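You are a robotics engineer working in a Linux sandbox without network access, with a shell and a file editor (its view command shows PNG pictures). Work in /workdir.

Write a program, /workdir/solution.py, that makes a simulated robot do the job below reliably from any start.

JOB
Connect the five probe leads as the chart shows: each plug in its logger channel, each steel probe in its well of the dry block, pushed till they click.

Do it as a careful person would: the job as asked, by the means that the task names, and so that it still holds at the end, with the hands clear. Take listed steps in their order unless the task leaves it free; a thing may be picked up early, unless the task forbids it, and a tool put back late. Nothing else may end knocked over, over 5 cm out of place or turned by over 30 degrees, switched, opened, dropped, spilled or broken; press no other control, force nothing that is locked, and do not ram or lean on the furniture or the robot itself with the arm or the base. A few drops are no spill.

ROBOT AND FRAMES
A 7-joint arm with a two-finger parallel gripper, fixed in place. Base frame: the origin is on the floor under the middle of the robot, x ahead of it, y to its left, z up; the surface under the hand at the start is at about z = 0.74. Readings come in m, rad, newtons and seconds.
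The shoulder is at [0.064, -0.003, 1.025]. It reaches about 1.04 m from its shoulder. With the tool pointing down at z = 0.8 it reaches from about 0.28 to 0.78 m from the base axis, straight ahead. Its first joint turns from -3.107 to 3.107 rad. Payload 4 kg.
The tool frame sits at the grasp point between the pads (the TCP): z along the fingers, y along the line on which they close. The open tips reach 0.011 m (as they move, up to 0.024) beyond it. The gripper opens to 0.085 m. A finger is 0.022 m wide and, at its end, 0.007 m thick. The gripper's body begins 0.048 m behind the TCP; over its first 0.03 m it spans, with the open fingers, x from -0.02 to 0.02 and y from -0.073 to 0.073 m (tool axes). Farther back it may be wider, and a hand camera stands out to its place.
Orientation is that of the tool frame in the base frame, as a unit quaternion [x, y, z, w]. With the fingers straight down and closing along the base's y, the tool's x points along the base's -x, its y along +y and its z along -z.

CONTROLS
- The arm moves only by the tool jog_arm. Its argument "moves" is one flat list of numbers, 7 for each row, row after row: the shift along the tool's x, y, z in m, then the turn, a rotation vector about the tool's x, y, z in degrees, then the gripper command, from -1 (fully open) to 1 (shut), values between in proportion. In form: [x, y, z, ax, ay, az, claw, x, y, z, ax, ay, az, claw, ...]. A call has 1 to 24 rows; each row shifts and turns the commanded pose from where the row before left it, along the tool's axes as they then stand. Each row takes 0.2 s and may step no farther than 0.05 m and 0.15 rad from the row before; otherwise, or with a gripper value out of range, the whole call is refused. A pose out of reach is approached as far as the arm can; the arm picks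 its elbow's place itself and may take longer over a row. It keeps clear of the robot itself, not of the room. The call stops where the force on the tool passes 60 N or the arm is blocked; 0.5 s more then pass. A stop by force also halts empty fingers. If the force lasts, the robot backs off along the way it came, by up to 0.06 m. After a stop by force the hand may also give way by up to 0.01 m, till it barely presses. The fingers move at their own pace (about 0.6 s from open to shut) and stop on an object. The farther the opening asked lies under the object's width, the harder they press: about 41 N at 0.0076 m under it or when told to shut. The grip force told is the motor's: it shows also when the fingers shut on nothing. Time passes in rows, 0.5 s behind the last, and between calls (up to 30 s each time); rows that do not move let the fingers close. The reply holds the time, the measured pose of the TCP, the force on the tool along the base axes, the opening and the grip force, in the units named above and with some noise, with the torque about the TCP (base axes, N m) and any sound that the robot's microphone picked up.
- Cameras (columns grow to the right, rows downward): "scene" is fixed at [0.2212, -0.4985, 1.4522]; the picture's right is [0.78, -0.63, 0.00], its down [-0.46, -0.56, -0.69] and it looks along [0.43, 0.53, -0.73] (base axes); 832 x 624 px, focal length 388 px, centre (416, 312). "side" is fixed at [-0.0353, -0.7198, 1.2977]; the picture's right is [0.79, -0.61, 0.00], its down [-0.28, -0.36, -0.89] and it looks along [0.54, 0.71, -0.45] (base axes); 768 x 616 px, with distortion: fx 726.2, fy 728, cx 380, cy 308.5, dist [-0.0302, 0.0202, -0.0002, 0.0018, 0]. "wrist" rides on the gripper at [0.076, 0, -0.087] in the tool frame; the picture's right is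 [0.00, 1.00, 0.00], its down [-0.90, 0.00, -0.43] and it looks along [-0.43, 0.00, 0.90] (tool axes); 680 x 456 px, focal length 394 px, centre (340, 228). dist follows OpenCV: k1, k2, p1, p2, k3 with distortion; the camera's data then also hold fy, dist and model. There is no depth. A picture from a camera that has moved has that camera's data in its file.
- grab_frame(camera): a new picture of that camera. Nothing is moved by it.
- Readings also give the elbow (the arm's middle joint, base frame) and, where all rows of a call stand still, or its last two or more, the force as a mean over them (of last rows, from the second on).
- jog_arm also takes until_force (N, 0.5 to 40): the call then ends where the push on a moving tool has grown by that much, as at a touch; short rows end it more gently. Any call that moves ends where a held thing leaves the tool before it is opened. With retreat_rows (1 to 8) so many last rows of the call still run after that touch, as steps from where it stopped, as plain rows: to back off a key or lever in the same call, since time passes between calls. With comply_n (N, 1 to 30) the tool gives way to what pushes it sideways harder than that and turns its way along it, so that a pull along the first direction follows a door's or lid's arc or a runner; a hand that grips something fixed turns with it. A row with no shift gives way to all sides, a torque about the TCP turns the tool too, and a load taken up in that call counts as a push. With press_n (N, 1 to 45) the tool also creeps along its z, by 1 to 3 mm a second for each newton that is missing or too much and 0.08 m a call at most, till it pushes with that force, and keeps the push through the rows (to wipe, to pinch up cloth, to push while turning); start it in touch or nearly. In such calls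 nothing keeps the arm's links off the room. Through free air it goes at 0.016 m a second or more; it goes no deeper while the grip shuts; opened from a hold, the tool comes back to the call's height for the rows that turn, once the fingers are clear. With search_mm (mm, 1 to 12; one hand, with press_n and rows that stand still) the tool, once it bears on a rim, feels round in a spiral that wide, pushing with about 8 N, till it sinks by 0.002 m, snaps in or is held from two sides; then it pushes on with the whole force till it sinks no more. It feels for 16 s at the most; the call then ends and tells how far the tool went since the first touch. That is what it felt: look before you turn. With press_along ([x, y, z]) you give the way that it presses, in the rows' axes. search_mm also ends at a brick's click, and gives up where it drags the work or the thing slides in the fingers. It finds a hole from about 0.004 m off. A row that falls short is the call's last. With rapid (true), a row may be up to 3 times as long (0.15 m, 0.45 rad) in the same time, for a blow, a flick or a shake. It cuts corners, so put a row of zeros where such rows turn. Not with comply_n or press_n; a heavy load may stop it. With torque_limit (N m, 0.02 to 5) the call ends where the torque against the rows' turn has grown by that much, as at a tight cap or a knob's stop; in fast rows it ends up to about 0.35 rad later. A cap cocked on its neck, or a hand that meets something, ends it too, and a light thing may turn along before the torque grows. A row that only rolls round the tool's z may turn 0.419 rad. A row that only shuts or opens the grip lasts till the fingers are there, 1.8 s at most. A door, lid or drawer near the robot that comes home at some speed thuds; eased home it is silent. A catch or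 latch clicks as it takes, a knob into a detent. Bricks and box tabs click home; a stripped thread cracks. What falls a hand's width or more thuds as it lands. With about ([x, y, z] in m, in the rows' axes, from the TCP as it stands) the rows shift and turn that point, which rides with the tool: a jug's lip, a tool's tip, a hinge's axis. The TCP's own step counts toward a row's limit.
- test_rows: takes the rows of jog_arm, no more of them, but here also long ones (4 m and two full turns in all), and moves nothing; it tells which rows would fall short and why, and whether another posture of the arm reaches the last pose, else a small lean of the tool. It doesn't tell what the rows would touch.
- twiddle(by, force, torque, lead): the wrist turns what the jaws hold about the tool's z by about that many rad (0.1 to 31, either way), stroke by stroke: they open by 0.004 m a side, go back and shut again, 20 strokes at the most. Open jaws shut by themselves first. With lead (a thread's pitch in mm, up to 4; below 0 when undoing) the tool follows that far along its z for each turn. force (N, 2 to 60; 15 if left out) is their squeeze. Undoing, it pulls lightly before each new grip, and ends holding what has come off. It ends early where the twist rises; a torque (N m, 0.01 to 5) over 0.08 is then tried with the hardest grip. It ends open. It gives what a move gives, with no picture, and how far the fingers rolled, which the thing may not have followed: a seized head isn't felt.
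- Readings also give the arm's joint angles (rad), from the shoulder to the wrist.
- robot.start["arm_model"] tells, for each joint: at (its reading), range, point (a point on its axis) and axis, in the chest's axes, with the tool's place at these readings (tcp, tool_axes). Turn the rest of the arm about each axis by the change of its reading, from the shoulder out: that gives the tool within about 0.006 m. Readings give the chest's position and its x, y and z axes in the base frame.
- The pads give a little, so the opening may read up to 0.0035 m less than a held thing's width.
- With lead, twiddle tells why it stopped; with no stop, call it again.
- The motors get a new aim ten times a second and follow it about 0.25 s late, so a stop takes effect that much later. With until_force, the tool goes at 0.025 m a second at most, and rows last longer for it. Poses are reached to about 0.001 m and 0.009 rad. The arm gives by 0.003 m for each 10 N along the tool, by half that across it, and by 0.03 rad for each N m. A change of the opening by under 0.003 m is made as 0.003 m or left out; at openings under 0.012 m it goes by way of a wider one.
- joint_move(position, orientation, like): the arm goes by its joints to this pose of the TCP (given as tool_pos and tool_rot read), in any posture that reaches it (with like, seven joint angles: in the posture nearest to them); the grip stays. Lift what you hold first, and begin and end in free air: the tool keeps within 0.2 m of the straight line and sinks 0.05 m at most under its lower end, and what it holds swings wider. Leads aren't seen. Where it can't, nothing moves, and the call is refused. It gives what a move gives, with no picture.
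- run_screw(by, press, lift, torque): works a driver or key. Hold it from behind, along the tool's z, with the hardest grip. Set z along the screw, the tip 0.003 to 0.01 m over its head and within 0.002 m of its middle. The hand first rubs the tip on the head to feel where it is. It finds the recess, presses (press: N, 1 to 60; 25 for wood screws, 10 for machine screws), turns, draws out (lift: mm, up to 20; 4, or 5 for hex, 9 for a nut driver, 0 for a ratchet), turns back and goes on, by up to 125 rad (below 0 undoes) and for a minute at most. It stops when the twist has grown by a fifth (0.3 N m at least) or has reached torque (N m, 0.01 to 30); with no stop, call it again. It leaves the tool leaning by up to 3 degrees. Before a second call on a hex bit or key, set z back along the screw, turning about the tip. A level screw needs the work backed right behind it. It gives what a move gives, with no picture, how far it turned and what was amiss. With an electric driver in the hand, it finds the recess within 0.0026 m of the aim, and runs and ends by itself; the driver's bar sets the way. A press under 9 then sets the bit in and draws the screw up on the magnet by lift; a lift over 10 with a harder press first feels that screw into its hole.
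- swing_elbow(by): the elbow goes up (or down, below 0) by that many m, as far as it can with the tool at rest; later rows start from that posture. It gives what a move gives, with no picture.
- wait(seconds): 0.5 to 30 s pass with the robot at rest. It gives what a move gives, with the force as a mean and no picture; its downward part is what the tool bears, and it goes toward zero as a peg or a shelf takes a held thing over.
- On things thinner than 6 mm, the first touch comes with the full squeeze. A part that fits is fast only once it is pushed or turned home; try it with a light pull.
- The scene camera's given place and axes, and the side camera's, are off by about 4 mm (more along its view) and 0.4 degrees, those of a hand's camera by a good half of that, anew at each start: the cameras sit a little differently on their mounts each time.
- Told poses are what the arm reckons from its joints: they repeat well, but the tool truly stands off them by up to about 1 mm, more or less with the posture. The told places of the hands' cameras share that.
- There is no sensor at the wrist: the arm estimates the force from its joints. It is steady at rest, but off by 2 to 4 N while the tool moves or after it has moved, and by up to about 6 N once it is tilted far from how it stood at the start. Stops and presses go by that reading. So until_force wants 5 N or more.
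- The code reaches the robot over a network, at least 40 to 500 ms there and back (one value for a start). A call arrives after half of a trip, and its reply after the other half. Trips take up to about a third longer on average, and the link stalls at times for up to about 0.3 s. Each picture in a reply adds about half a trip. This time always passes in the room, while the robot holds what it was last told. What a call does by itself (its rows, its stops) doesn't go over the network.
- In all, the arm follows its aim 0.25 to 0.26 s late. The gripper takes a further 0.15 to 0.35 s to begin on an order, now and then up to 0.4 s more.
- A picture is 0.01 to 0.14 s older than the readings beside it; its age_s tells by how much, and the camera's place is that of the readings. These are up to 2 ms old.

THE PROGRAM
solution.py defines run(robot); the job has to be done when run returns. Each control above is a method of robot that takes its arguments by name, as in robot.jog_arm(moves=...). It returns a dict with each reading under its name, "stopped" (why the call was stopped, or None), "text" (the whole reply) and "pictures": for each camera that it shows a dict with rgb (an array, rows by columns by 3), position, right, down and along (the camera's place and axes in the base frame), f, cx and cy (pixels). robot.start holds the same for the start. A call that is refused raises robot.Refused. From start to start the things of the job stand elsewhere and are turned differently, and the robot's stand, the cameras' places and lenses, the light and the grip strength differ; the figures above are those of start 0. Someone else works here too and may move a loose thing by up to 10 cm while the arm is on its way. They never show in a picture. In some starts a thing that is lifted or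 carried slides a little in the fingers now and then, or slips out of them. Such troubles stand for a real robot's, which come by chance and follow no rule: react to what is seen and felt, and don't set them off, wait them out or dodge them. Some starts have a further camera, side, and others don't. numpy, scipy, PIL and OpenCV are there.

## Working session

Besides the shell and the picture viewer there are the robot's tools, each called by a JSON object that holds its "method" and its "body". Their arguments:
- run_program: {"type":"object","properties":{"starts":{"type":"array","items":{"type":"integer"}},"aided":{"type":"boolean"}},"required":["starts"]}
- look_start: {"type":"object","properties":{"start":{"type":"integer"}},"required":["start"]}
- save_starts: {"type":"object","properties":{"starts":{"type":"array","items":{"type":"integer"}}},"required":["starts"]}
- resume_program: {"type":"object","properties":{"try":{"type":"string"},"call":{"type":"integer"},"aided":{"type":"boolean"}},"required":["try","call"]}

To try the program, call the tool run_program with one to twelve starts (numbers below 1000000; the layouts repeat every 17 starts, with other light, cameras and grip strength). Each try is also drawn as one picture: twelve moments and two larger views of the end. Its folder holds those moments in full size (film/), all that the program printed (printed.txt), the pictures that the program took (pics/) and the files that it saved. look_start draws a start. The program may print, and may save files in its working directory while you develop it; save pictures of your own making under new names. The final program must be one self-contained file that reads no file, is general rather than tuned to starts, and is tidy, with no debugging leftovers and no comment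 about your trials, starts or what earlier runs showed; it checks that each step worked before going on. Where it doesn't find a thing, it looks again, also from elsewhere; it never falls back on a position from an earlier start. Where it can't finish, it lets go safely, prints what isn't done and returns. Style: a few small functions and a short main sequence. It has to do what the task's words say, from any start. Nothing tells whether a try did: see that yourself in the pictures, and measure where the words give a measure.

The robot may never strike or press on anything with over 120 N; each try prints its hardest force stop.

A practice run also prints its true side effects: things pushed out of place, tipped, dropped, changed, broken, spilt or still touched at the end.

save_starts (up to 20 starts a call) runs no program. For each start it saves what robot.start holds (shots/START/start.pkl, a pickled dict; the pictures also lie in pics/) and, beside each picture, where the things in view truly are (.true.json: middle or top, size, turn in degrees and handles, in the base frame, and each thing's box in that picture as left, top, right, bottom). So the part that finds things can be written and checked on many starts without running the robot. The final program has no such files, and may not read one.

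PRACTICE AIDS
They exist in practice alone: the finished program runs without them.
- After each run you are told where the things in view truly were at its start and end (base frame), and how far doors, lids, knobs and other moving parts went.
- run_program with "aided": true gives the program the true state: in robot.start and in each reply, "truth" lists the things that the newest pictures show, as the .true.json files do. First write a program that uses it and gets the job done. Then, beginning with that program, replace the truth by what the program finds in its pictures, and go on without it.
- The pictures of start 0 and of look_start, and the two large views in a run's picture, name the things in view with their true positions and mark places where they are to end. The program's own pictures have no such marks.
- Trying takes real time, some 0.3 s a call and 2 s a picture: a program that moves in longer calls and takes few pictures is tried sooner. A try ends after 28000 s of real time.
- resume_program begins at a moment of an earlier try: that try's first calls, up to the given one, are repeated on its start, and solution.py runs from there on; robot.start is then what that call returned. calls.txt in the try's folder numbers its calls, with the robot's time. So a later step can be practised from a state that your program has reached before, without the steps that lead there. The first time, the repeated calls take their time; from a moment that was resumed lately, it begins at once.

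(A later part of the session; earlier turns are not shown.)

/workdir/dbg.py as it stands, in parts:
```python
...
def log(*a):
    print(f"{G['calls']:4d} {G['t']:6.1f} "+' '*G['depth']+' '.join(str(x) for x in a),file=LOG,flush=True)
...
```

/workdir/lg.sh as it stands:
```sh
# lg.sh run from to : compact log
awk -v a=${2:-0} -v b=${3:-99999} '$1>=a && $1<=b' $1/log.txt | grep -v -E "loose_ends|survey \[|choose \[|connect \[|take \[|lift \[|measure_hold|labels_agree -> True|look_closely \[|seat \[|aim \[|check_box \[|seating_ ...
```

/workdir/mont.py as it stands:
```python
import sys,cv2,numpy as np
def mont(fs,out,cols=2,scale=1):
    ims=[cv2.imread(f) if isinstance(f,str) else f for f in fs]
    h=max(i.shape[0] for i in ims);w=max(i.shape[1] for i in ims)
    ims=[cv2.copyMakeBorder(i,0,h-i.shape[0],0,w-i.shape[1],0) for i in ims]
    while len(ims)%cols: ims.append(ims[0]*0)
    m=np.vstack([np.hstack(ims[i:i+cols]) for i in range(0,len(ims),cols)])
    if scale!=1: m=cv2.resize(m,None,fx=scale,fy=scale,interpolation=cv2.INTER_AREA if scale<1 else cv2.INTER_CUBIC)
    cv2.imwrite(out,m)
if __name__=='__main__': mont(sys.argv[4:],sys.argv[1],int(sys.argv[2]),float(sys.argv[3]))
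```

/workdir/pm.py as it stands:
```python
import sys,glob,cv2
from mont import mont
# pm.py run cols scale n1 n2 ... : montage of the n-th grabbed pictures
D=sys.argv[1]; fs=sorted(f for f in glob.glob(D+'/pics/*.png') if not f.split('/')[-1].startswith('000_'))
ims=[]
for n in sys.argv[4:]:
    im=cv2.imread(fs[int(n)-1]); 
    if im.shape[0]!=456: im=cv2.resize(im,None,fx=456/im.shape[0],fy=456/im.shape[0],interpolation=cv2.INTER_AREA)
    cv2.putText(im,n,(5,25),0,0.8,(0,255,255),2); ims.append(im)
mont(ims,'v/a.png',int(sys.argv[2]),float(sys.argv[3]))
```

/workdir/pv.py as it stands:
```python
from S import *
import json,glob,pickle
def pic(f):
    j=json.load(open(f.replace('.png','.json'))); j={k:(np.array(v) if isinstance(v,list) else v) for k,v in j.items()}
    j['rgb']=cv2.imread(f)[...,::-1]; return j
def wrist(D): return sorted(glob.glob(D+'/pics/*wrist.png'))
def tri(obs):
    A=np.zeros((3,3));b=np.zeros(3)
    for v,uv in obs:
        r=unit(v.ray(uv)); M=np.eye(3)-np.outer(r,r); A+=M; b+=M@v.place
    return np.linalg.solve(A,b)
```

View /workdir/v/a.png

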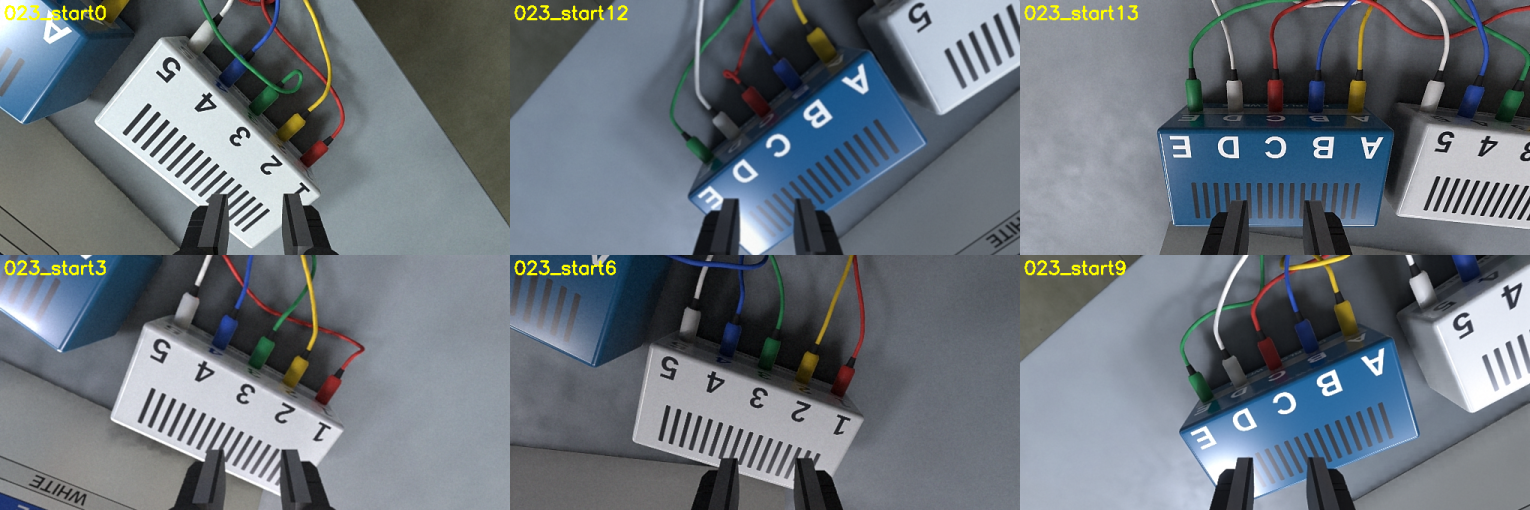

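```bash
cd /workdir && W=200 bash lg.sh runs/023_start9 296 357 | grep -v -E "OPT|view .*t0.00" ; echo; W=200 bash lg.sh runs/023_start3 296 300
```

```text
 296 627.7 view 67 P([0.1878 0.5285 0.8775] y-4.57 t0.14 r-0.08) q3,7 0.431 -2.496
 296 627.7 look_closely -> G(E(blue [0.1863 0.5372] y1.74 q1823) P([0.1861 0.5291 0.7677] y-4.54 t0.14 r-0.08) direct=True c1.11)
 299 637.0 take -> G(E(blue [0.1863 0.5372] y1.74 q1823) P([0.1859 0.5294 0.7678] y-4.54 t0.14 r-0.09) direct=True c1.11)
 300 638.6 TRUE probe tip true-est [-1.6 0.3 -0.1] pitch true 0.0 est 0.0 dyaw 0.0
 300 638.6 lift -> H(blue probe [-0.0194 -0. 0.0239] t0.142)
 300 638.6 carry_tethered [ [0.3456 0.4308 0.782 ] P([0.3996 0.2545 0.918 ] y-5.65 t0.14 r0.00)]
 302 650.6 . jog_arm [0.2897, 0.2374, 1.0116] [0.8, 0.3, 0.0] ["out of reach, approached as far as the arm can: row 2 (row 2: the arm would meet the robot's body; short by 0.023 m and 0.07 rad)"]
 302 650.6 . SWIVEL [-1.009, -0.194, -1.567, 1.962, -0.253, 1.056, -2.747] [0.2897, 0.2374, 1.0116]
 303 650.6 scene 68 seat
 304 650.6 view 69 P([0.2897 0.2374 1.0116] y-5.43 t0.14 r-0.01) q3,7 -1.567 -2.747
 304 650.6 aim -> [0.4379 0.3076 0.782 ]
 305 653.0 . jog_arm [0.2896, 0.2374, 1.0118] [0.7, 0.5, 0.1] ["out of reach, approached as far as the arm can: row 1 (row 1: the arm would meet the robot's body; short by 0.03 m and 0.07 rad)"]
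 306 654.2 . jog_arm [0.2896, 0.2373, 1.0118] [0.7, 0.3, 0.1] ["out of reach, approached as far as the arm can: row 1 (row 1: the arm would meet the robot's body; short by 0.01 m and 0.017 rad)"]
 307 654.2 view 70 P([0.2896 0.2373 1.0118] y-5.43 t0.14 r-0.01) q3,7 -1.567 -2.747
 307 654.2 TRUE probe tip true-est [-1.2 -0.4 0.7] pitch true 0.0 est -0.6 dyaw 0.1
 307 654.2 line_up -> P([0.4198 0.2943 0.803 ] y-5.65 t0.15 r0.00)
 307 654.2 enter [ P([0.4198 0.2943 0.803 ] y-5.65 t0.15 r0.00) 0.0400]
 308 656.1 . [-138.6 31.4 208.8] F [ 0.6 -0.2 -0.1] M [-0.05 -0.17 -0.07] op 0.0144 {'until_force': 9} ["out of reach, approached as far as the arm can: row 1 (row 1: the arm would meet the robot's bo
 309 657.3 . [-138.6 31.5 208.8] F [ 0.9 -0.3 -0.2] M [-0.04 -0.18 -0.06] op 0.0144 {'until_force': 9} ["out of reach, approached as far as the arm can: row 1 (row 1: the arm would meet the robot's bo
 310 658.4 . [-138.6 31.4 208.8] F [ 0.7 -0.2 -0.3] M [-0.04 -0.19 -0.08] op 0.0144 {} ["out of reach, approached as far as the arm can: row 1 (row 1: the arm would meet the robot's body; short by 0.0
 311 659.5 . [-138.6 31.4 208.8] F [ 0.7 -0.2 -0.2] M [-0.04 -0.17 -0.09] op 0.0144 {} ["out of reach, approached as far as the arm can: row 1 (row 1: the arm would meet the robot's body; short by 0.0
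 312 660.6 . [-138.6 31.5 208.8] F [ 0.8 -0.1 -0.1] M [-0.06 -0.17 -0.07] op 0.0144 {} ["out of reach, approached as far as the arm can: row 1 (row 1: the arm would meet the robot's body; short by 0.0
 312 660.6 !! enter the arm fell short of its goal
 312 660.6 !! seat the arm fell short of its goal
 312 660.6 set_down [ G(E(blue [0.1863 0.5372] y1.74 q1823) P([0.1859 0.5294 0.7678] y-4.54 t0.14 r-0.09) direct=True c1.11) [0.3456 0.4308 0.782 ]]
 312 660.6 carry_tethered [ [0.3456 0.4308 0.782 ] P([0.1483 0.5683 0.9098] y-3.75 t0.14 r-0.09)]
 313 663.9 . jog_arm [0.1729, 0.3387, 1.011] [0.5, -0.4, -0.2] ["out of reach, approached as far as the arm can: row 11 (row 11: the arm would meet the robot's body; short by 0.02 m and 0.105 rad)"]
 314 668.7 . jog_arm [0.1698, 0.3658, 0.9828] [-0.3, -0.1, -0.5] ["out of reach, approached as far as the arm can: row 5 (row 5: the arm would meet the robot's body; short by 0.01 m and 0.017 rad)"]
 314 668.7 . SWIVEL [-1.784, -0.152, -2.932, 1.925, -0.105, 0.929, -2.292] [0.1698, 0.3658, 0.9828]
 315 669.8 . jog_arm [0.1698, 0.3658, 0.983] [-0.3, -0.1, -0.5] ["out of reach, approached as far as the arm can: row 1 (row 1: the arm would meet the robot's body; short by 0.01 m and 0.017 rad)"]
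 316 671.3 . jog_arm [0.1698, 0.3658, 0.9831] [-0.3, 0.1, -0.1] ['heard: thud']
 316 671.3 set_down -> [0.1483 0.5683 0.74 ]
 316 671.3 !! connect the arm fell short of its goal
 318 674.2 . jog_arm [0.1707, 0.3656, 1.0989] [1.1, 0.2, 0.7] ["out of reach, approached as far as the arm can: row 4 (row 4: the arm would meet the robot's body; short by 0.021 m and 0.0 rad)"]
 321 699.7 . SWIVEL [1.538, 0.665, 0.899, 1.299, -0.511, 1.407, -2.346] [0.3173, 0.4616, 0.9907]
 325 705.2 view 72 P([0.4623 0.2763 0.9893] y-5.28 t-0.00 r0.00) q3,7 1.011 -2.292
 329 712.9 view 73 P([0.6827 0.1471 1.049 ] y-5.64 t-0.00 r-0.00) q3,7 0.918 -2.55
 333 719.5 view 75 P([0.3077 0.2781 1.051 ] y-5.01 t-0.00 r-0.00) q3,7 1.075 -2.454
 337 726.7 view 77 P([0.2329 0.681 1.0507] y-4.55 t0.19 r-0.08) q3,7 0.637 -2.597
 337 726.7 choose -> [G(E(blue [0.1501 0.3914] y1.76 q928) P([0.1465 0.4019 0.7664] y-1.38 t0.00 r0.08) direct=False c7.15) [0.3453 0.4304 0.782 ]]
 345 751.3 view 79 P([0.1527 0.3776 0.8752] y-4.57 t0.14 r0.00) q3,7 0.262 -2.449
 348 756.5 look_closely -> G(E(blue [0.1501 0.391 ] y1.78 q1694) P([0.1494 0.4021 0.7664] y-4.51 t0.00 r0.08) direct=False c8.62)
 354 768.9 take -> G(E(blue [0.1501 0.391 ] y1.78 q1694) P([0.1494 0.4026 0.7662] y-4.50 t-0.00 r0.08) direct=False c8.62)
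 355 770.4 lift -> H(blue probe [-0.0035 0. 0.0193] t-0.002)
 355 770.4 set_down [ G(E(blue [0.1501 0.391 ] y1.78 q1694) P([0.1494 0.4026 0.7662] y-4.50 t-0.00 r0.08) direct=False c8.62) [0.3453 0.4304 0.782 ]]
 355 770.4 carry_tethered [ [0.3453 0.4304 0.782 ] P([0.1553 0.5742 0.9082] y-3.78 t-0.00 r0.08)]
 356 772.4 . jog_arm [0.15, 0.4027, 0.8985] [-0.3, 0.8, -0.7] ['stopped in row 5: the held thing left the tool; the commanded pose is now the measured one']
 356 772.4 !! carry_tethered the arm was stopped on its way (stopped in row 5: the held thing left the tool; the commanded pose is now the measured one)
 356 772.4 !! set_down the arm was stopped on its way (stopped in row 5: the held thing left the tool; the commanded pose is now the measured one)
 356 772.4 !! connect the arm was stopped on its way (stopped in row 5: the held thing left the tool; the commanded pose is now the measured one)

 297 511.6 take -> G(E(yellow [0.2576 0.5051] y1.70 q1653) P([0.2585 0.4971 0.7666] y-4.58 t0.14 r0.00) direct=True c0.15)
 298 512.8 TRUE probe tip true-est [-0.4 -0.1 0.2] pitch true 0.0 est 0.0 dyaw 0.4
 298 512.8 lift -> H(yellow probe [-0.02 -0. 0.0227] t0.142)
 298 512.8 carry_tethered [ [0.3763 0.4324 0.782 ] P([0.4224 0.2173 0.9167] y-5.74 t0.14 r0.00)]
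 299 514.4 . jog_arm [0.2575, 0.4973, 0.9272] [-0.3, 0.4, 0.0] ['stopped in row 6: the held thing left the tool; the commanded pose is now the measured one']
 299 514.4 !! carry_tethered the arm was stopped on its way (stopped in row 6: the held thing left the tool; the commanded pose is now the measured one)
 299 514.4 !! connect the arm was stopped on its way (stopped in row 6: the held thing left the tool; the commanded pose is now the measured one)
```

```bash
cd /workdir && W=150 bash lg.sh runs/023_start6 455 468; W=150 bash lg.sh runs/023_start6 492 524 | grep -v -E "draw_out|enter \[|line_up"; python3 t_drape.py runs/023_start12
```

```text
 455 805.1 view 104 P([0.415 0.2665 0.8013] y-5.49 t0.14 r0.00) q3,7 0.271 -2.59
 455 805.1 TRUE plug tip true-est [-0.9 -0.8 -0.2] pitch true 0.0 est -0.0 dyaw 0.5
 455 805.1 line_up -> P([0.4316 0.2835 0.8015] y-5.49 t0.14 r0.00)
 455 805.1 enter [ P([0.4316 0.2835 0.8015] y-5.49 t0.14 r0.00) 0.0100]
 456 806.4 . [-15.5 -0.3 0.5] F [-0.8 0.9 1.4] M [-0.09 -0.15 -0.1 ] op 0.0143 {'until_force': 9} []
 457 807.3 . [-14.6 0.1 0.6] F [-0.8 0.1 -0.1] M [-0.07 -0.18 -0.09] op 0.0143 {} []
 458 808.1 . [-15.7 -0.2 -0.2] F [ 1.8 -0.4 1.3] M [ 0.13 0.25 -0.14] op 0.0143 {} []
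 459 809.0 . [-14.7 0.2 -0.2] F [ 1.3 0.1 -0.3] M [ 0.04 0.25 -0.17] op 0.0143 {} []
 460 810.7 . [-9.4 0.7 -0.4] F [ 0.1 -1.5 0.7] M [ 0.31 0.04 -0.08] op 0.0143 {'until_force': 6} ["UNTIL row 5
 460 810.7 enter -> False
 460 810.7 draw_out [ P([0.4316 0.2835 0.8015] y-5.49 t0.14 r0.00) 0.0100]
 461 811.9 . [-11.3 0.5 0.1] F [-0.2 -0.6 1. ] M [ 0.25 0.16 -0.07] op 0.0143 {} []
 462 812.9 . [-14.5 -0.2 0.4] F [1.6 0.3 1.8] M [ 0.08 0.48 -0.09] op 0.0143 {} []
 462 812.9 draw_out -> True
 464 814.1 view 105 P([0.4153 0.2665 0.8018] y-5.49 t0.14 r-0.00) q3,7 0.278 -2.587
 464 814.1 TRUE plug tip true-est [-0.9 -0.4 -0.2] pitch true 0.0 est -0.4 dyaw -0.6
 464 814.1 line_up -> P([0.4315 0.2835 0.8015] y-5.49 t0.15 r0.00)
 464 814.1 enter [ P([0.4315 0.2835 0.7995] y-5.49 t0.15 r0.00) 0.0100]
 465 815.6 . [-15.5 -0. 0.3] F [0.2 0.5 1. ] M [-0.11 0.16 -0.12] op 0.0143 {'until_force': 9} []
 466 817.5 . [-7.4 0.3 0.1] F [-2.4 -0.7 2.9] M [0.04 0.15 0.01] op 0.0143 {'until_force': 6} []
 466 817.5 enter -> True
 467 818.5 . [-7.2 0.4 0.1] F [-10.1 -0.8 7.8] M [0.1 0.14 0.08] op 0.0143 {} []
 468 819.5 . [-7.1 0.3 0.1] F [-16.6 -2.3 6.6] M [0.19 0.23 0.04] op 0.0143 {} []
 492 857.7 scene 109 seat
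 493 857.7 view 110 P([0.455 0.1002 0.9146] y-5.64 t0.14 r0.00) q3,7 0.489 -2.405
 493 857.7 aim -> [0.4924 0.1534 0.782 ]
 496 862.9 view 111 P([0.4312 0.1073 0.801 ] y-5.65 t0.13 r-0.00) q3,7 0.295 -2.201
 496 862.9 TRUE probe tip true-est [-1.2 -0.1 1. ] pitch true 0.0 est -0.4 dyaw 0.6
 497 864.4 . [-45.3 0.1 0.3] F [ 1.1 -0.8 1.7] M [ 0.02 0.28 -0.09] op 0.0143 {'until_force': 9} []
 498 866.7 . [-34. -0.3 -0.4] F [-1. 0.5 1. ] M [-0.11 -0.07 -0.2 ] op 0.0143 {'until_force': 6} ["UNTIL row 8
 498 866.7 enter -> False
 499 867.7 . [-36.7 0.3 -0.1] F [ 0.6 -0.4 0.1] M [ 0.09 0.21 -0.15] op 0.0143 {} []
 500 868.8 . [-39.3 0.7 -0. ] F [-0.2 0.5 1. ] M [ 0.1 -0.02 -0.1 ] op 0.0143 {} []
 501 869.8 . [-43.3 1. 0.7] F [0.6 0. 1.7] M [ 0.04 0.15 -0.08] op 0.0143 {} []
 503 871.0 view 112 P([0.4315 0.1081 0.8003] y-5.64 t0.14 r0.00) q3,7 0.293 -2.189
 503 871.0 TRUE probe tip true-est [-0.2 -0.5 1. ] pitch true 0.0 est -0.6 dyaw 0.2
 504 872.4 . [-45.8 -0.8 0.1] F [0.5 0. 1.6] M [-0.11 0.07 -0.15] op 0.0143 {'until_force': 9} []
 505 873.2 . [-46.1 0.6 0.1] F [1. 0.2 0.5] M [-0.14 0.1 -0.14] op 0.0143 {} []
 506 874.1 . [-44.2 -0.4 0.3] F [ 0.9 -0. 1.7] M [-0.1 0.24 -0.18] op 0.0143 {} []
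 507 874.9 . [-44.7 0. 0.3] F [ 0.8 -0.4 0.5] M [ 0.02 0.12 -0.13] op 0.0143 {} []
 508 877.0 . [-36.9 0.1 0.2] F [-0.2 0.7 0.1] M [-0.1 -0. -0.16] op 0.0143 {'until_force': 6} ["UNTIL row 7
 508 877.0 enter -> False
 509 878.0 . [-39.8 0.4 0.1] F [-0.4 -0.3 1.3] M [ 0.19 0.01 -0.15] op 0.0143 {} []
 510 879.0 . [-42.7 0.1 0.4] F [0.9 0.4 0.4] M [ 0.02 0.26 -0.12] op 0.0143 {} []
 511 880.1 . [-45.4 0.3 0.2] F [ 0.1 -0.5 1. ] M [ 0.22 0.12 -0.02] op 0.0143 {} []
 513 881.3 view 113 P([0.4299 0.1074 0.801 ] y-5.65 t0.14 r-0.01) q3,7 0.304 -2.194
 513 881.3 TRUE probe tip true-est [-0.8 -0.5 0.4] pitch true 0.0 est 0.0 dyaw -0.3
 514 882.7 . [-45.1 0.1 -0.3] F [0.6 0.5 0.3] M [-0.11 0.19 -0.21] op 0.0143 {'until_force': 9} []
 515 884.9 . [-37.7 -0.6 -1.1] F [-0.8 0.2 0.5] M [ 0.03 0.2 -0.1 ] op 0.0143 {'until_force': 6} ["UNTIL row 8
 515 884.9 enter -> False
 516 885.9 . [-40.3 -0.4 0.1] F [-0.1 0.3 1.1] M [ 0.08 0.09 -0.1 ] op 0.0143 {} []
 517 887.0 . [-43.2 -0.2 0.3] F [0.9 1. 1.6] M [ 0.01 0.26 -0.16] op 0.0143 {} []
 519 888.2 view 114 P([0.4309 0.1076 0.8013] y-5.65 t0.14 r0.00) q3,7 0.3 -2.18
 519 888.2 TRUE probe tip true-est [-1.1 -0.4 0.4] pitch true 0.0 est -0.2 dyaw -0.3
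 520 889.5 . [-46.4 0.1 -0.4] F [-0.6 -1.6 -0.6] M [ 0.14 -0.13 -0.01] op 0.0143 {'until_force': 9} []
 521 890.4 . [-44.3 -0.1 -0.1] F [-0.8 -0.2 -0.3] M [-0.05 -0. -0.12] op 0.0143 {} []
 522 891.2 . [-46. -0.2 -0.1] F [ 0. -0.1 -0.4] M [-0.07 0. -0.11] op 0.0143 {} []
 523 892.2 . [-44. -0.1 0.5] F [-0.2 -0.1 0.8] M [-0.05 -0.05 -0.1 ] op 0.0143 {} []
 524 894.5 . [-28.4 -1.1 -0.6] F [-1.2 -1.8 1.1] M [-0.27 -0.03 -0.16] op 0.0143 {'until_force': 6} []
 524 894.5 enter -> True
runs/023_start12 37 probe {'A': 144, 'E': 0, 'B': 160, 'D': 0}
runs/023_start12 38 plug {'2': 0, '3': 215, '4': 159, '5': 28}
runs/023_start12 51 plug {'3': 166, '4': 163, '5': 43}
runs/023_start12 58 plug {'3': 181, '4': 148, '5': 112}
runs/023_start12 71 plug {'3': 179, '5': 60}
runs/023_start12 80 plug {'3': 190, '5': 106}
runs/023_start12 99 plug {'5': 63}
```

View /workdir/v/a.png

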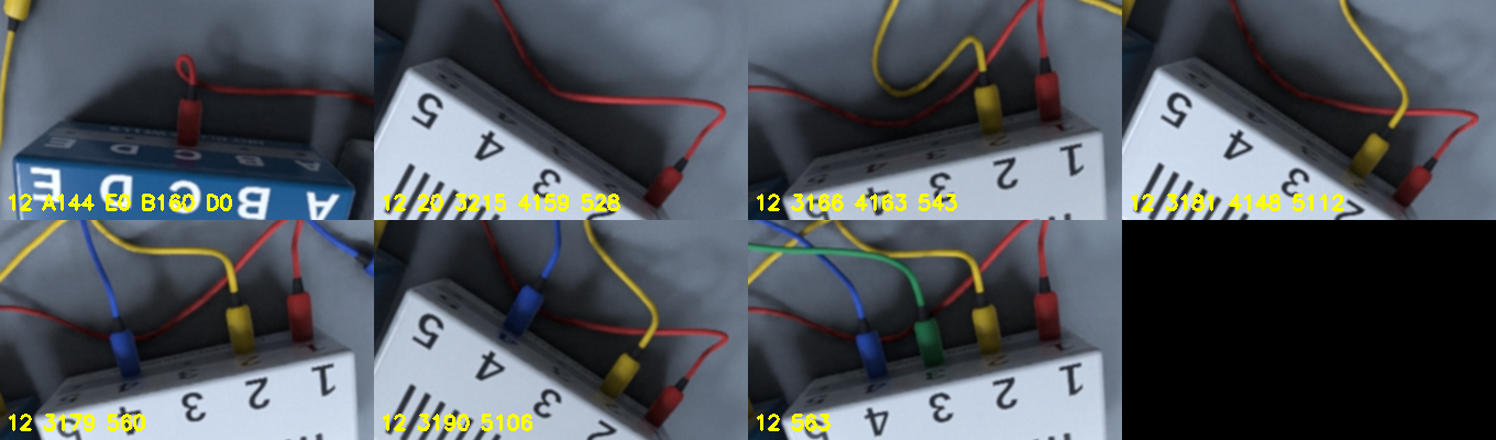

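```bash
cd /workdir && for D in runs/018_start* runs/023_start*; do echo -n "$D: "; grep -c "out of reach" $D/log.txt | tr '\n' ' '; grep -o "out of reach, approached as far as the arm can: row [0-9]* (row [0-9]*: [a-z' 0-9]*" $D/log.txt | sed -E 's/.*\(row [0-9]+: //' | sort | uniq -c | tr '\n' ' '; echo -n " swivel:"; grep -c SWIVEL $D/log.txt; done; grep -h -B2 "out of reach" runs/018_start{1,7,11,14,15,16}/log.txt runs/023_start{0,3,6,12,13}/log.txt | sed -E 's/ +/ /g' | cut -c1-230 | head -30; cat runs/0{18,23}_start*/log.txt | grep -E " \. (jog_arm|joint)" | grep -o "\[['\"].*" | sed -E 's/[0-9.]+/N/g' | cut -c1-90 | sort | uniq -c | sort -rn | head
```

```text
runs/018_start0: 0  swivel:25
runs/018_start1: 0  swivel:3
runs/018_start11: 0  swivel:7
runs/018_start12: 0  swivel:0
runs/018_start13: 58      25 joint 1      33 joint 1 at its end   swivel:23
runs/018_start14: 0  swivel:4
runs/018_start15: 7       7 joint 1 at its end   swivel:23
runs/018_start16: 0  swivel:1
runs/018_start3: 0  swivel:9
runs/018_start6: 0  swivel:2
runs/018_start7: 0  swivel:4
runs/018_start9: 0  swivel:9
runs/023_start0: 2       2 the arm would meet the robot's body  swivel:10
runs/023_start12: 1       1 the arm would meet the robot's body  swivel:21
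runs/023_start13: 0  swivel:19
runs/023_start3: 0  swivel:9
runs/023_start6: 0  swivel:11
runs/023_start9: 13       1 joint 7 at its end       12 the arm would meet the robot's body  swivel:8
 116 225.2 choose [ None {'red': 0, 'yellow': 0, 'green': 0, 'blue': 0, 'white': 0}]
 116 225.2 survey [ False]
 119 231.1 . jog_arm [0.5304, 0.2579, 1.0503] [-0.8, 0.2, 0.6] ['out of reach, approached as far as the arm can: row 7 (row 7: joint 1 at its end (1 is at the shoulder); short by 0.036 m and 0.052 rad)']
--
 143 269.8 landing_spot -> [0.3644 0.3317 0.74 ]
 143 269.8 carry_hanging [ H(red plug [-0.0204 0. 0.022 ] t0.136) [0.4147 0.1687 0.747 ] [0.3644 0.3317 0.74 ]]
 146 284.5 . jog_arm [0.4062, 0.2827, 1.3612] [-0.1, 0.1, -0.1] ['out of reach, approached as far as the arm can: row 17 (row 17: joint 1 at its end (1 is at the shoulder); short by 0.004 m and 0.07 rad)']
 146 284.5 . SWIVEL [3.067, -0.386, 1.548, 0.71, 0.737, 1.95, 0.911] [0.4062, 0.2827, 1.3612]
 147 286.0 . jog_arm [0.4111, 0.2828, 1.3644] [0.1, 0.7, 0.3] ['out of reach, approached as far as the arm can: row 4 (row 4: joint 1 at its end (1 is at the shoulder); short by 0.003 m and 0.07 rad)']
 148 287.7 . jog_arm [0.4152, 0.2949, 1.3269] [-0.4, -0.7, 0.9] ['out of reach, approached as far as the arm can: row 5 (row 5: joint 1 at its end (1 is at the shoulder); short by 0.007 m and 0.052 rad)']
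--
 167 314.4 connect -> [red [0.3644 0.3317 0.74 ]]
 167 314.4 choose [ [red [0.3644 0.3317 0.74 ]] {'red': 0, 'yellow': 0, 'green': 0, 'blue': 0, 'white': 0}]
 169 319.3 . jog_arm [0.3749, 0.303, 1.051] [-0.3, 0.2, 0.2] ['out of reach, approached as far as the arm can: row 8 (row 8: joint 1 at its end (1 is at the shoulder); short by 0.033 m and 0.07 rad)']
--
 170 319.3 take [ G(E(red [0.3966 0.2648] y1.75 q803) P([0.398 0.2572 0.7663] y-4.53 t0.14 r0.00) direct=True c0.00)]
 171 320.9 look_closely [ G(E(red [0.3966 0.2648] y1.75 q803) P([0.398 0.2572 0.7663] y-4.53 t0.14 r0.00) direct=True c0.00)]
 172 324.7 . jog_arm [0.3868, 0.2835, 1.0512] [-1.7, -0.2, 0.9] ['out of reach, approached as far as the arm can: row 15 (row 15: joint 1 at its end (1 is at the shoulder); short by 0.001 m and 0.14 rad)']
 173 325.9 . jog_arm [0.3896, 0.2837, 1.0518] [-0.5, -0.2, 0.6] ['out of reach, approached as far as the arm can: row 2 (row 2: joint 1 at its end (1 is at the shoulder); short by 0.001 m and 0.07 rad)']
--
 117 230.2 carry_tethered [ [ 0.4415 -0.0782 0.782 ] P([0.3372 0.2122 0.917 ] y0.03 t0.14 r0.00)]
 118 235.7 . SWIVEL [-1.347, -0.29, -0.923, 2.103, -0.201, 1.087, 2.873] [0.3137, -0.0546, 1.0124]
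 119 236.9 . jog_arm [0.319, -0.016, 1.0127] [0.2, -2.2, 0.1] ["out of reach, approached as far as the arm can: row 3 (row 3: the arm would meet the robot's body; short by 0.017 m and 0.052 rad)"]
--
 121 236.9 labels_agree -> True
 121 236.9 aim -> [0.3993 0.2346 0.782 ]
 122 238.2 . jog_arm [0.3198, -0.015, 1.0122] [-0.9, -1.4, -0.2] ["out of reach, approached as far as the arm can: row 1 (row 1: the arm would meet the robot's body; short by 0.034 m and 0.087 rad)"]
--
 54 109.2 . SWIVEL [1.742, 0.625, 1.775, 1.714, -0.611, 1.569, -1.955] [0.3454, 0.2307, 1.05]
 55 109.2 view 21 P([0.3454 0.2307 1.05 ] y-5.17 t0.00 r-0.00) q3,7 1.775 -1.955
    218 ['stops so far: N']
     35 ['out of reach, approached as far as the arm can: row N (row N: joint N at its end (N is a
     25 ['out of reach, approached as far as the arm can: row N (row N: joint N, N at its end (N i
     12 ["stopped in row N: the force on the tool changed by as much as was asked; the commanded p
     10 ["out of reach, approached as far as the arm can: row N (row N: the arm would meet the rob
      6 ['heard: thud', 'stops so far: N', 'stopped in row N: the held thing left the tool; the co
      4 ['stopped in row N: the held thing left the tool; the commanded pose is now the measured o
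      1 ['stops so far: N', 'stopped in row N: the held thing left the tool; the commanded pose is
      1 ['heard: thud, thud']
      1 ['heard: thud, thud', 'stops so far: N', 'stopped in row N: the held thing left the tool; 
```

```bash
cd /workdir && W=190 bash lg.sh runs/023_start13 250 262 | grep -v OPT;  W=190 bash lg.sh runs/023_start13 486 494 | grep -v OPT; grep -h SWIVEL runs/023_start{0,3,6,12,13}/log.txt | sed -E 's/ +/ /g' | head -30
```

```text
 250 507.3 view 58 P([ 0.5648 -0.4615 1.0506] y-6.61 t0.13 r-0.05) q3,7 1.1 -2.532
 250 507.3 choose -> [G(E(blue [ 0.3521 -0.3941] y3.20 q1775) P([ 0.3648 -0.3933 0.7663] y-3.08 t0.14 r0.00) direct=True c2.11) [ 0.3518 -0.4211 0.747 ]]
 254 521.2 view 59 P([ 0.3652 -0.3927 0.8768] y-3.08 t0.14 r-0.00) q3,7 0.66 1.227
 254 521.2 look_closely -> G(E(blue [ 0.3498 -0.3927] y3.18 q1761) P([ 0.3575 -0.3925 0.7663] y-3.11 t0.14 r0.00) direct=True c0.65)
 258 530.8 . jog_arm [0.3577, -0.3931, 0.7722] [-1.1, 0.3, 1.0] ["UNTIL row 5
 258 530.8 !! take the fingers met something above the blue lead
 258 530.8 !! connect the fingers met something above the blue lead
 261 540.3 . SWIVEL [0.977, 0.639, 1.609, 1.82, -0.648, 1.4, -1.988] [0.4358, -0.0057, 0.9903]
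 262 540.3 view 60 P([ 0.4358 -0.0057 0.9903] y-5.90 t-0.01 r0.00) q3,7 1.609 -1.988
 486 982.6 view 110 P([0.3231 0.1769 1.0518] y-5.26 t0.01 r0.01) q3,7 -0.187 -2.705
 488 985.2 view 111 P([0.4952 0.2276 1.0499] y-5.38 t-0.01 r-0.00) q3,7 -0.157 -2.777
 488 985.2 choose -> [G(E(blue [ 0.3524 -0.3941] y3.21 q1698) P([ 0.3651 -0.3933 0.7663] y-3.08 t0.14 r0.00) direct=True c4.25) [ 0.3514 -0.4212 0.747 ]]
 491 994.5 view 112 P([ 0.3648 -0.3928 0.8761] y-3.08 t0.14 r-0.00) q3,7 -0.482 0.579
 491 994.5 look_closely -> G(E(blue [ 0.35 -0.3928] y3.17 q1756) P([ 0.3651 -0.3923 0.767 ] y-3.11 t0.25 r0.00) direct=True c3.06)
 493 1002.1 . jog_arm [0.3649, -0.3923, 0.771] [-0.5, -0.6, 1.6] ["UNTIL row 5
 493 1002.1 !! take the fingers met something above the blue lead
 493 1002.1 !! connect the fingers met something above the blue lead
 34 69.5 . SWIVEL [-0.119, 0.246, 0.833, 1.63, -0.185, 1.342, 2.93] [0.3427, -0.2719, 1.0518]
 51 116.5 . SWIVEL [0.585, 0.791, -1.019, 1.126, 0.653, 1.538, 2.3] [0.34, 0.4687, 1.0079]
 118 235.7 . SWIVEL [-1.347, -0.29, -0.923, 2.103, -0.201, 1.087, 2.873] [0.3137, -0.0546, 1.0124]
 123 248.4 . SWIVEL [-1.979, -0.374, -2.372, 2.251, -0.351, 0.52, 2.848] [0.3421, 0.1653, 0.8592]
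 218 412.6 . SWIVEL [-1.957, 0.26, -2.187, 2.119, 0.34, 1.086, 2.342] [0.3199, -0.0067, 1.0094]
 223 420.9 . SWIVEL [-2.281, -0.504, -2.765, 2.255, -0.377, 0.314, 2.979] [0.3534, 0.193, 0.8008]
 343 616.6 . SWIVEL [-0.086, 0.274, 0.963, 1.63, -0.23, 1.36, -2.452] [0.3283, -0.2848, 1.0509]
 411 735.5 . SWIVEL [-2.087, 0.302, -2.169, 2.119, 0.361, 1.094, 2.433] [0.3147, -0.0502, 1.0116]
 415 740.2 . SWIVEL [-2.33, -0.248, -2.574, 2.278, -0.195, 0.518, 3.065] [0.3573, 0.1131, 0.8774]
 416 744.1 . SWIVEL [-2.663, -0.44, -2.948, 2.386, -0.225, 0.187, 3.081] [0.3576, 0.1126, 0.8012]
 39 85.7 . SWIVEL [1.398, 0.644, 0.826, 1.773, -0.522, 1.108, 0.204] [0.3189, 0.3204, 0.8735]
 54 108.1 . SWIVEL [-0.061, 0.035, -1.077, 0.881, -0.056, 1.824, -0.461] [0.242, 0.3203, 1.3599]
 102 186.8 . SWIVEL [0.344, 0.738, -1.143, 1.716, 0.848, 1.101, 2.155] [0.3174, 0.4031, 0.9168]
 153 260.7 . SWIVEL [0.644, 0.185, -1.028, 0.778, 0.166, 1.82, -0.75] [0.1181, 0.4098, 1.3587]
 194 329.4 . SWIVEL [0.435, 0.71, -0.888, 1.559, 0.576, 1.295, -0.049] [0.331, 0.3531, 0.9175]
 195 333.7 . SWIVEL [0.166, 0.939, -1.463, 1.751, 1.087, 1.311, 2.044] [0.3449, 0.374, 0.9171]
 249 430.4 . SWIVEL [-0.368, 1.072, -1.129, 1.189, 1.038, 1.496, 0.822] [0.6398, 0.0074, 0.8763]
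 433 719.8 . SWIVEL [1.477, 0.653, 0.853, 1.827, -0.279, 0.71, -2.936] [0.4216, 0.3176, 0.8754]
 447 739.4 . SWIVEL [1.307, 0.663, 0.841, 1.278, -0.482, 1.405, -2.372] [0.405, 0.404, 0.9892]
 39 88.6 . SWIVEL [1.518, 0.67, 0.988, 1.831, -0.62, 1.143, 0.222] [0.2995, 0.3159, 0.8744]
 52 115.8 . SWIVEL [3.075, -0.14, 1.796, 0.845, 0.309, 1.855, -2.1] [0.2859, 0.3294, 1.3601]
 55 126.5 . SWIVEL [2.639, -0.407, 2.276, 1.984, 0.372, 0.784, -3.06] [0.4534, 0.1012, 0.9183]
 185 352.8 . SWIVEL [1.642, 1.176, 1.916, 1.951, -1.203, 1.67, -1.948] [0.3617, 0.2984, 0.9154]
 202 373.7 . SWIVEL [1.47, 0.925, 1.611, 1.457, -0.934, 1.669, -1.965] [0.4204, 0.3312, 0.99]
 209 384.4 . SWIVEL [0.241, 1.0, 1.251, 0.476, -1.08, 1.74, -2.482] [0.7592, 0.0098, 1.0511]
 213 389.7 . SWIVEL [1.552, 0.585, 1.812, 1.766, -0.567, 1.539, -1.967] [0.3773, 0.1421, 1.049]
 308 538.6 . SWIVEL [1.25, 0.127, 0.958, 1.756, -0.112, 1.314, -2.56] [0.3773, 0.1409, 1.0513]
 367 644.6 . SWIVEL [-0.649, 0.925, -1.112, 1.534, 0.995, 1.175, 2.009] [0.5997, -0.0554, 0.8766]
 380 670.9 . SWIVEL [1.447, 0.602, 0.871, 1.991, -0.126, 0.543, -2.937] [0.4388, 0.2448, 0.8736]
 395 692.1 . SWIVEL [1.286, 0.583, 0.923, 1.445, -0.466, 1.346, -2.339] [0.4199, 0.3307, 0.9902]
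```

```bash
cd /workdir && W=200 bash lg.sh runs/023_start13 494 535 | grep -E "choose ->|look_closely ->|take ->|view .*t0.[1-4]"; W=200 bash lg.sh runs/023_start12 36 41 | grep -v OPT; python3 pm.py runs/023_start13 2 1.0 59 112; cp v/a.png v/b.png; python3 pm.py runs/023_start12 2 1.0 16 17 18 19
```

```text
 504 1026.5 view 115 P([ 0.5656 -0.4611 1.0509] y-6.61 t0.13 r-0.06) q3,7 0.159 -2.695
 512 1039.4 choose -> [G(E(blue [ 0.3519 -0.421 ] y3.13 q1804) P([ 0.3648 -0.4228 0.7677] y-3.15 t0.14 r-0.08) direct=True c3.01) [ 0.352 -0.3943 0.747 ]]
 515 1048.6 view 120 P([ 0.3628 -0.4222 0.8749] y-3.15 t0.14 r-0.09) q3,7 -0.867 0.436
 515 1048.6 look_closely -> G(E(blue [ 0.3497 -0.42 ] y3.12 q1704) P([ 0.3576 -0.4218 0.7677] y-3.16 t0.14 r-0.08) direct=True c2.54)
 521 1060.5 take -> G(E(blue [ 0.3497 -0.42 ] y3.12 q1704) P([ 0.3573 -0.4212 0.7685] y-3.15 t0.14 r-0.08) direct=True c2.54)
 524 1063.1 view 121 P([ 0.357 -0.4216 0.7988] y-3.16 t0.14 r-0.08) q3,7 -0.836 0.375
 526 1064.9 view 122 P([ 0.3572 -0.4208 0.8286] y-3.15 t0.14 r-0.09) q3,7 -0.848 0.4
 528 1066.9 view 123 P([ 0.3579 -0.421 0.8685] y-3.16 t0.14 r-0.08) q3,7 -0.864 0.431
 37 73.1 view 15 P([0.7301 0.1439 1.0507] y-0.21 t0.14 r0.06) q3,7 0.323 2.793
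 37 73.1 find_front_edge -> [[0.3142 0.211 0.74 ] 0.7863]
 37 73.1 choose -> [G(E(red [0.2617 0.4202] y3.83 q2398) P([0.2676 0.4251 0.7663] y-2.45 t0.14 r0.00) direct=True c0.92) [0.2345 0.4499 0.747 ]]
 40 86.0 view 16 P([0.2668 0.4233 0.8752] y-2.45 t0.14 r0.00) q3,7 0.775 0.073
 40 86.0 !! look_closely an end of the red lead cannot be taken where it was seen
 40 86.0 !! take an end of the red lead cannot be taken where it was seen
 40 86.0 !! connect an end of the red lead cannot be taken where it was seen
```

View /workdir/v/b.png

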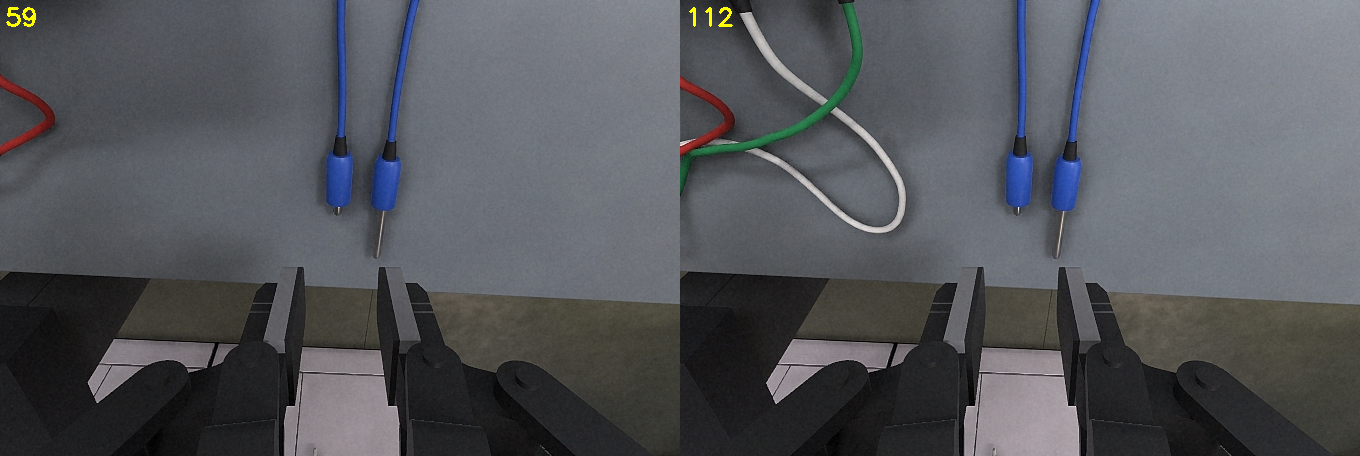

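View /workdir/v/a.png

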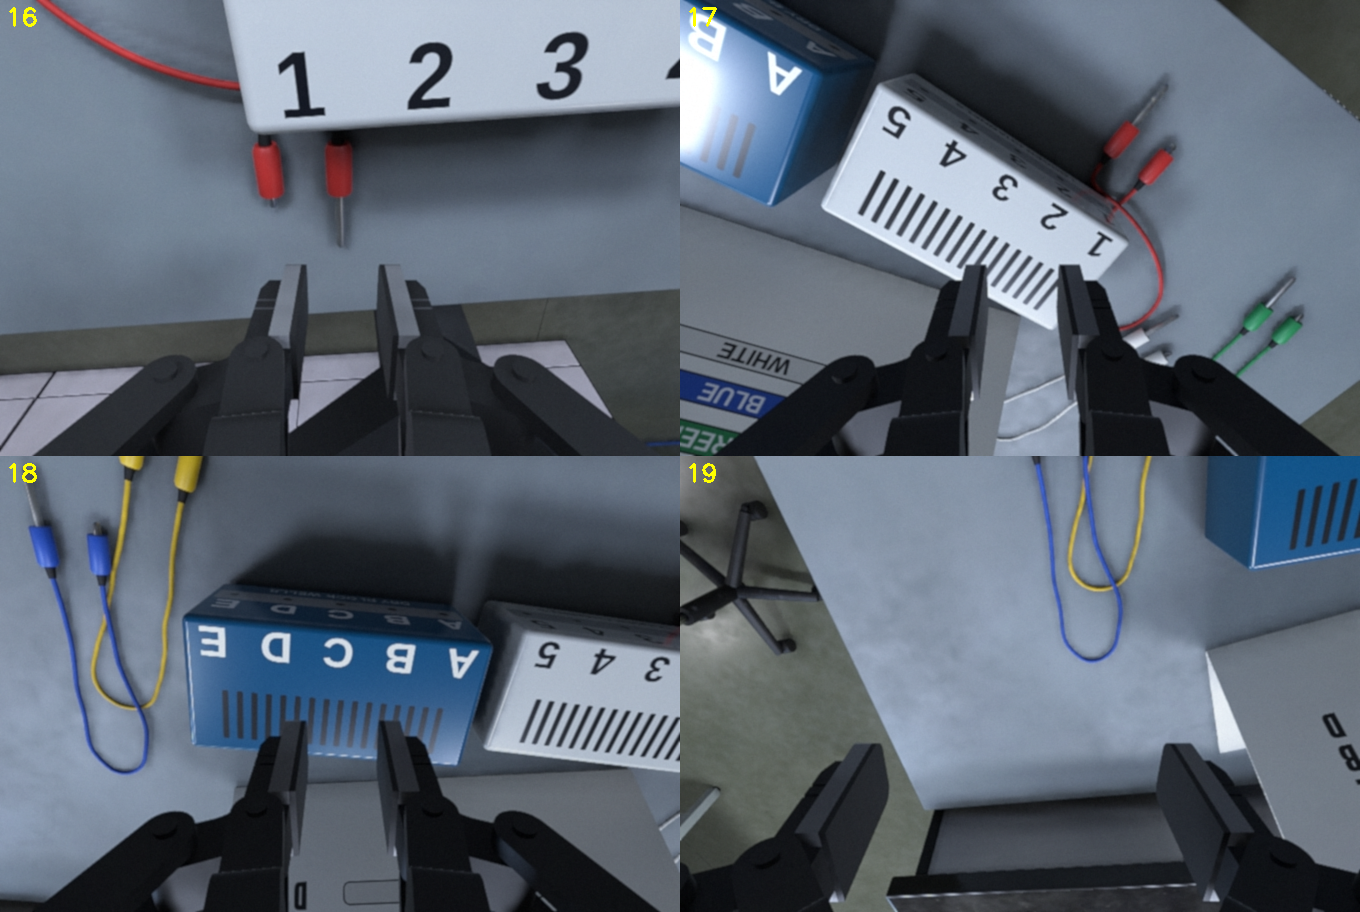

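```bash
cd /workdir && cat > t_seat.py <<'EOF'
import sys,re,numpy as np
np.set_printoptions(precision=1,suppress=True,linewidth=200)
for D in sys.argv[1:]:
    rows=[];cur=None;out={'0.0400':[],'0.0100':[]}
    for l in open(D+'/log.txt'):
        if 'push_home [' in l: cur=[]
        m=re.search(r'enter \[.*\) (0.0\d+)\]',l)
        if m: L=m.group(1)
        m=re.search(r'\. \[(.*?)\] F \[(.*?)\]',l)
        if m and cur is not None: cur.append(np.r_[np.array(m.group(1).split(),float),np.array(m.group(2).split(),float),'snap' in l])
        if 'push_home ->' in l and cur:
            c=np.array(cur); cur=None; e=c[-1]; k=np.argmax(c[:,6])
            out[L].append([e[1]+e[4]/3,e[2]+e[5]/3,c[k,0],-c[:,3].min()])
    for L,o in out.items():
        o=np.array(o)
        if len(o): print(D[-11:],'probe' if L=='0.0400' else 'plug ','y',o[:,0],'z',o[:,1],'snap',o[:,2],'F',o[:,3].round())
EOF
python3 t_seat.py runs/023_start*
```

```text
/023_start0 probe y [ 0.2 -1.2 -1.7 -1.1 -0.9] z [-3.2 -2.  -2.8 -1.7 -1.2] snap [3.8 3.  2.7 2.3 0.8] F [20. 20. 16. 18. 18.]
/023_start0 plug  y [-0.4 -0.7 -0.7 -1.  -0.5] z [-1.6 -0.1 -1.6 -0.6 -0.3] snap [3.  0.9 1.4 1.9 0.9] F [12. 12. 11.  9. 11.]
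023_start12 probe y [ 0.5  1.6  0.5 -0.3  0.6] z [-3.7 -2.4 -2.3 -1.6 -2.5] snap [4.7 2.8 2.9 1.  1.2] F [10. 24. 20. 20. 14.]
023_start12 plug  y [-0.1  0.7 -0.4  0.4  0.4] z [ 0.2 -0.1 -1.  -0.4 -0.3] snap [1.7 1.9 1.1 1.7 2.3] F [10.  9.  6.  9.  9.]
023_start13 probe y [ 0.4  0.2  0.6 -0.1  0.9] z [-2.4 -2.  -0.9 -1.6 -0.1] snap [1.5 1.  1.3 0.5 1.1] F [12. 22. 16. 16. 12.]
023_start13 plug  y [0.  0.5 0.1 0.6 0.5] z [-2.  -0.2 -1.6 -1.9 -0.1] snap [2.5 1.3 2.1 4.7 1.2] F [15. 12. 15. 10. 12.]
/023_start3 probe y [1.3 0.3 1.2 0.7 0.7] z [-1.3 -2.9 -2.8 -2.3 -2.1] snap [1.5 2.6 0.7 1.3 2.1] F [21. 14. 21. 16. 22.]
/023_start3 plug  y [1.6 1.  1.5 0.4 0.5] z [-1.4 -1.1 -0.5 -1.5  0.8] snap [1.7 2.  1.3 1.8 1.3] F [11. 13. 14. 12. 12.]
/023_start6 probe y [-1.4 -0.  -0.8 -0.9 -2.1] z [-1.9 -1.2 -2.2 -1.6 -1.2] snap [1.9 0.6 0.7 1.1 0.1] F [19. 10. 16. 20. 13.]
/023_start6 plug  y [-1.  -0.2  0.2 -1.2  0. ] z [-1.  -1.2 -1.5 -1.4  0.6] snap [1.8 2.  1.1 1.9 1.1] F [ 8. 12. 10. 10. 17.]
/023_start9 probe y [ 0.5 -0.9 -0.4 -0.  -0.6] z [-0.9 -2.  -3.2 -2.2 -1.8] snap [-0.6 -0.3  0.4  0.2  1.2] F [10. 15. 21. 16. 10.]
/023_start9 plug  y [-0.4  0.4 -0.2  0.1 -0.3] z [-1.  -0.2 -0.  -1.4 -1.8] snap [0.1 0.6 0.8 1.4 1.4] F [ 6. 12. 11. 10. 12.]
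```

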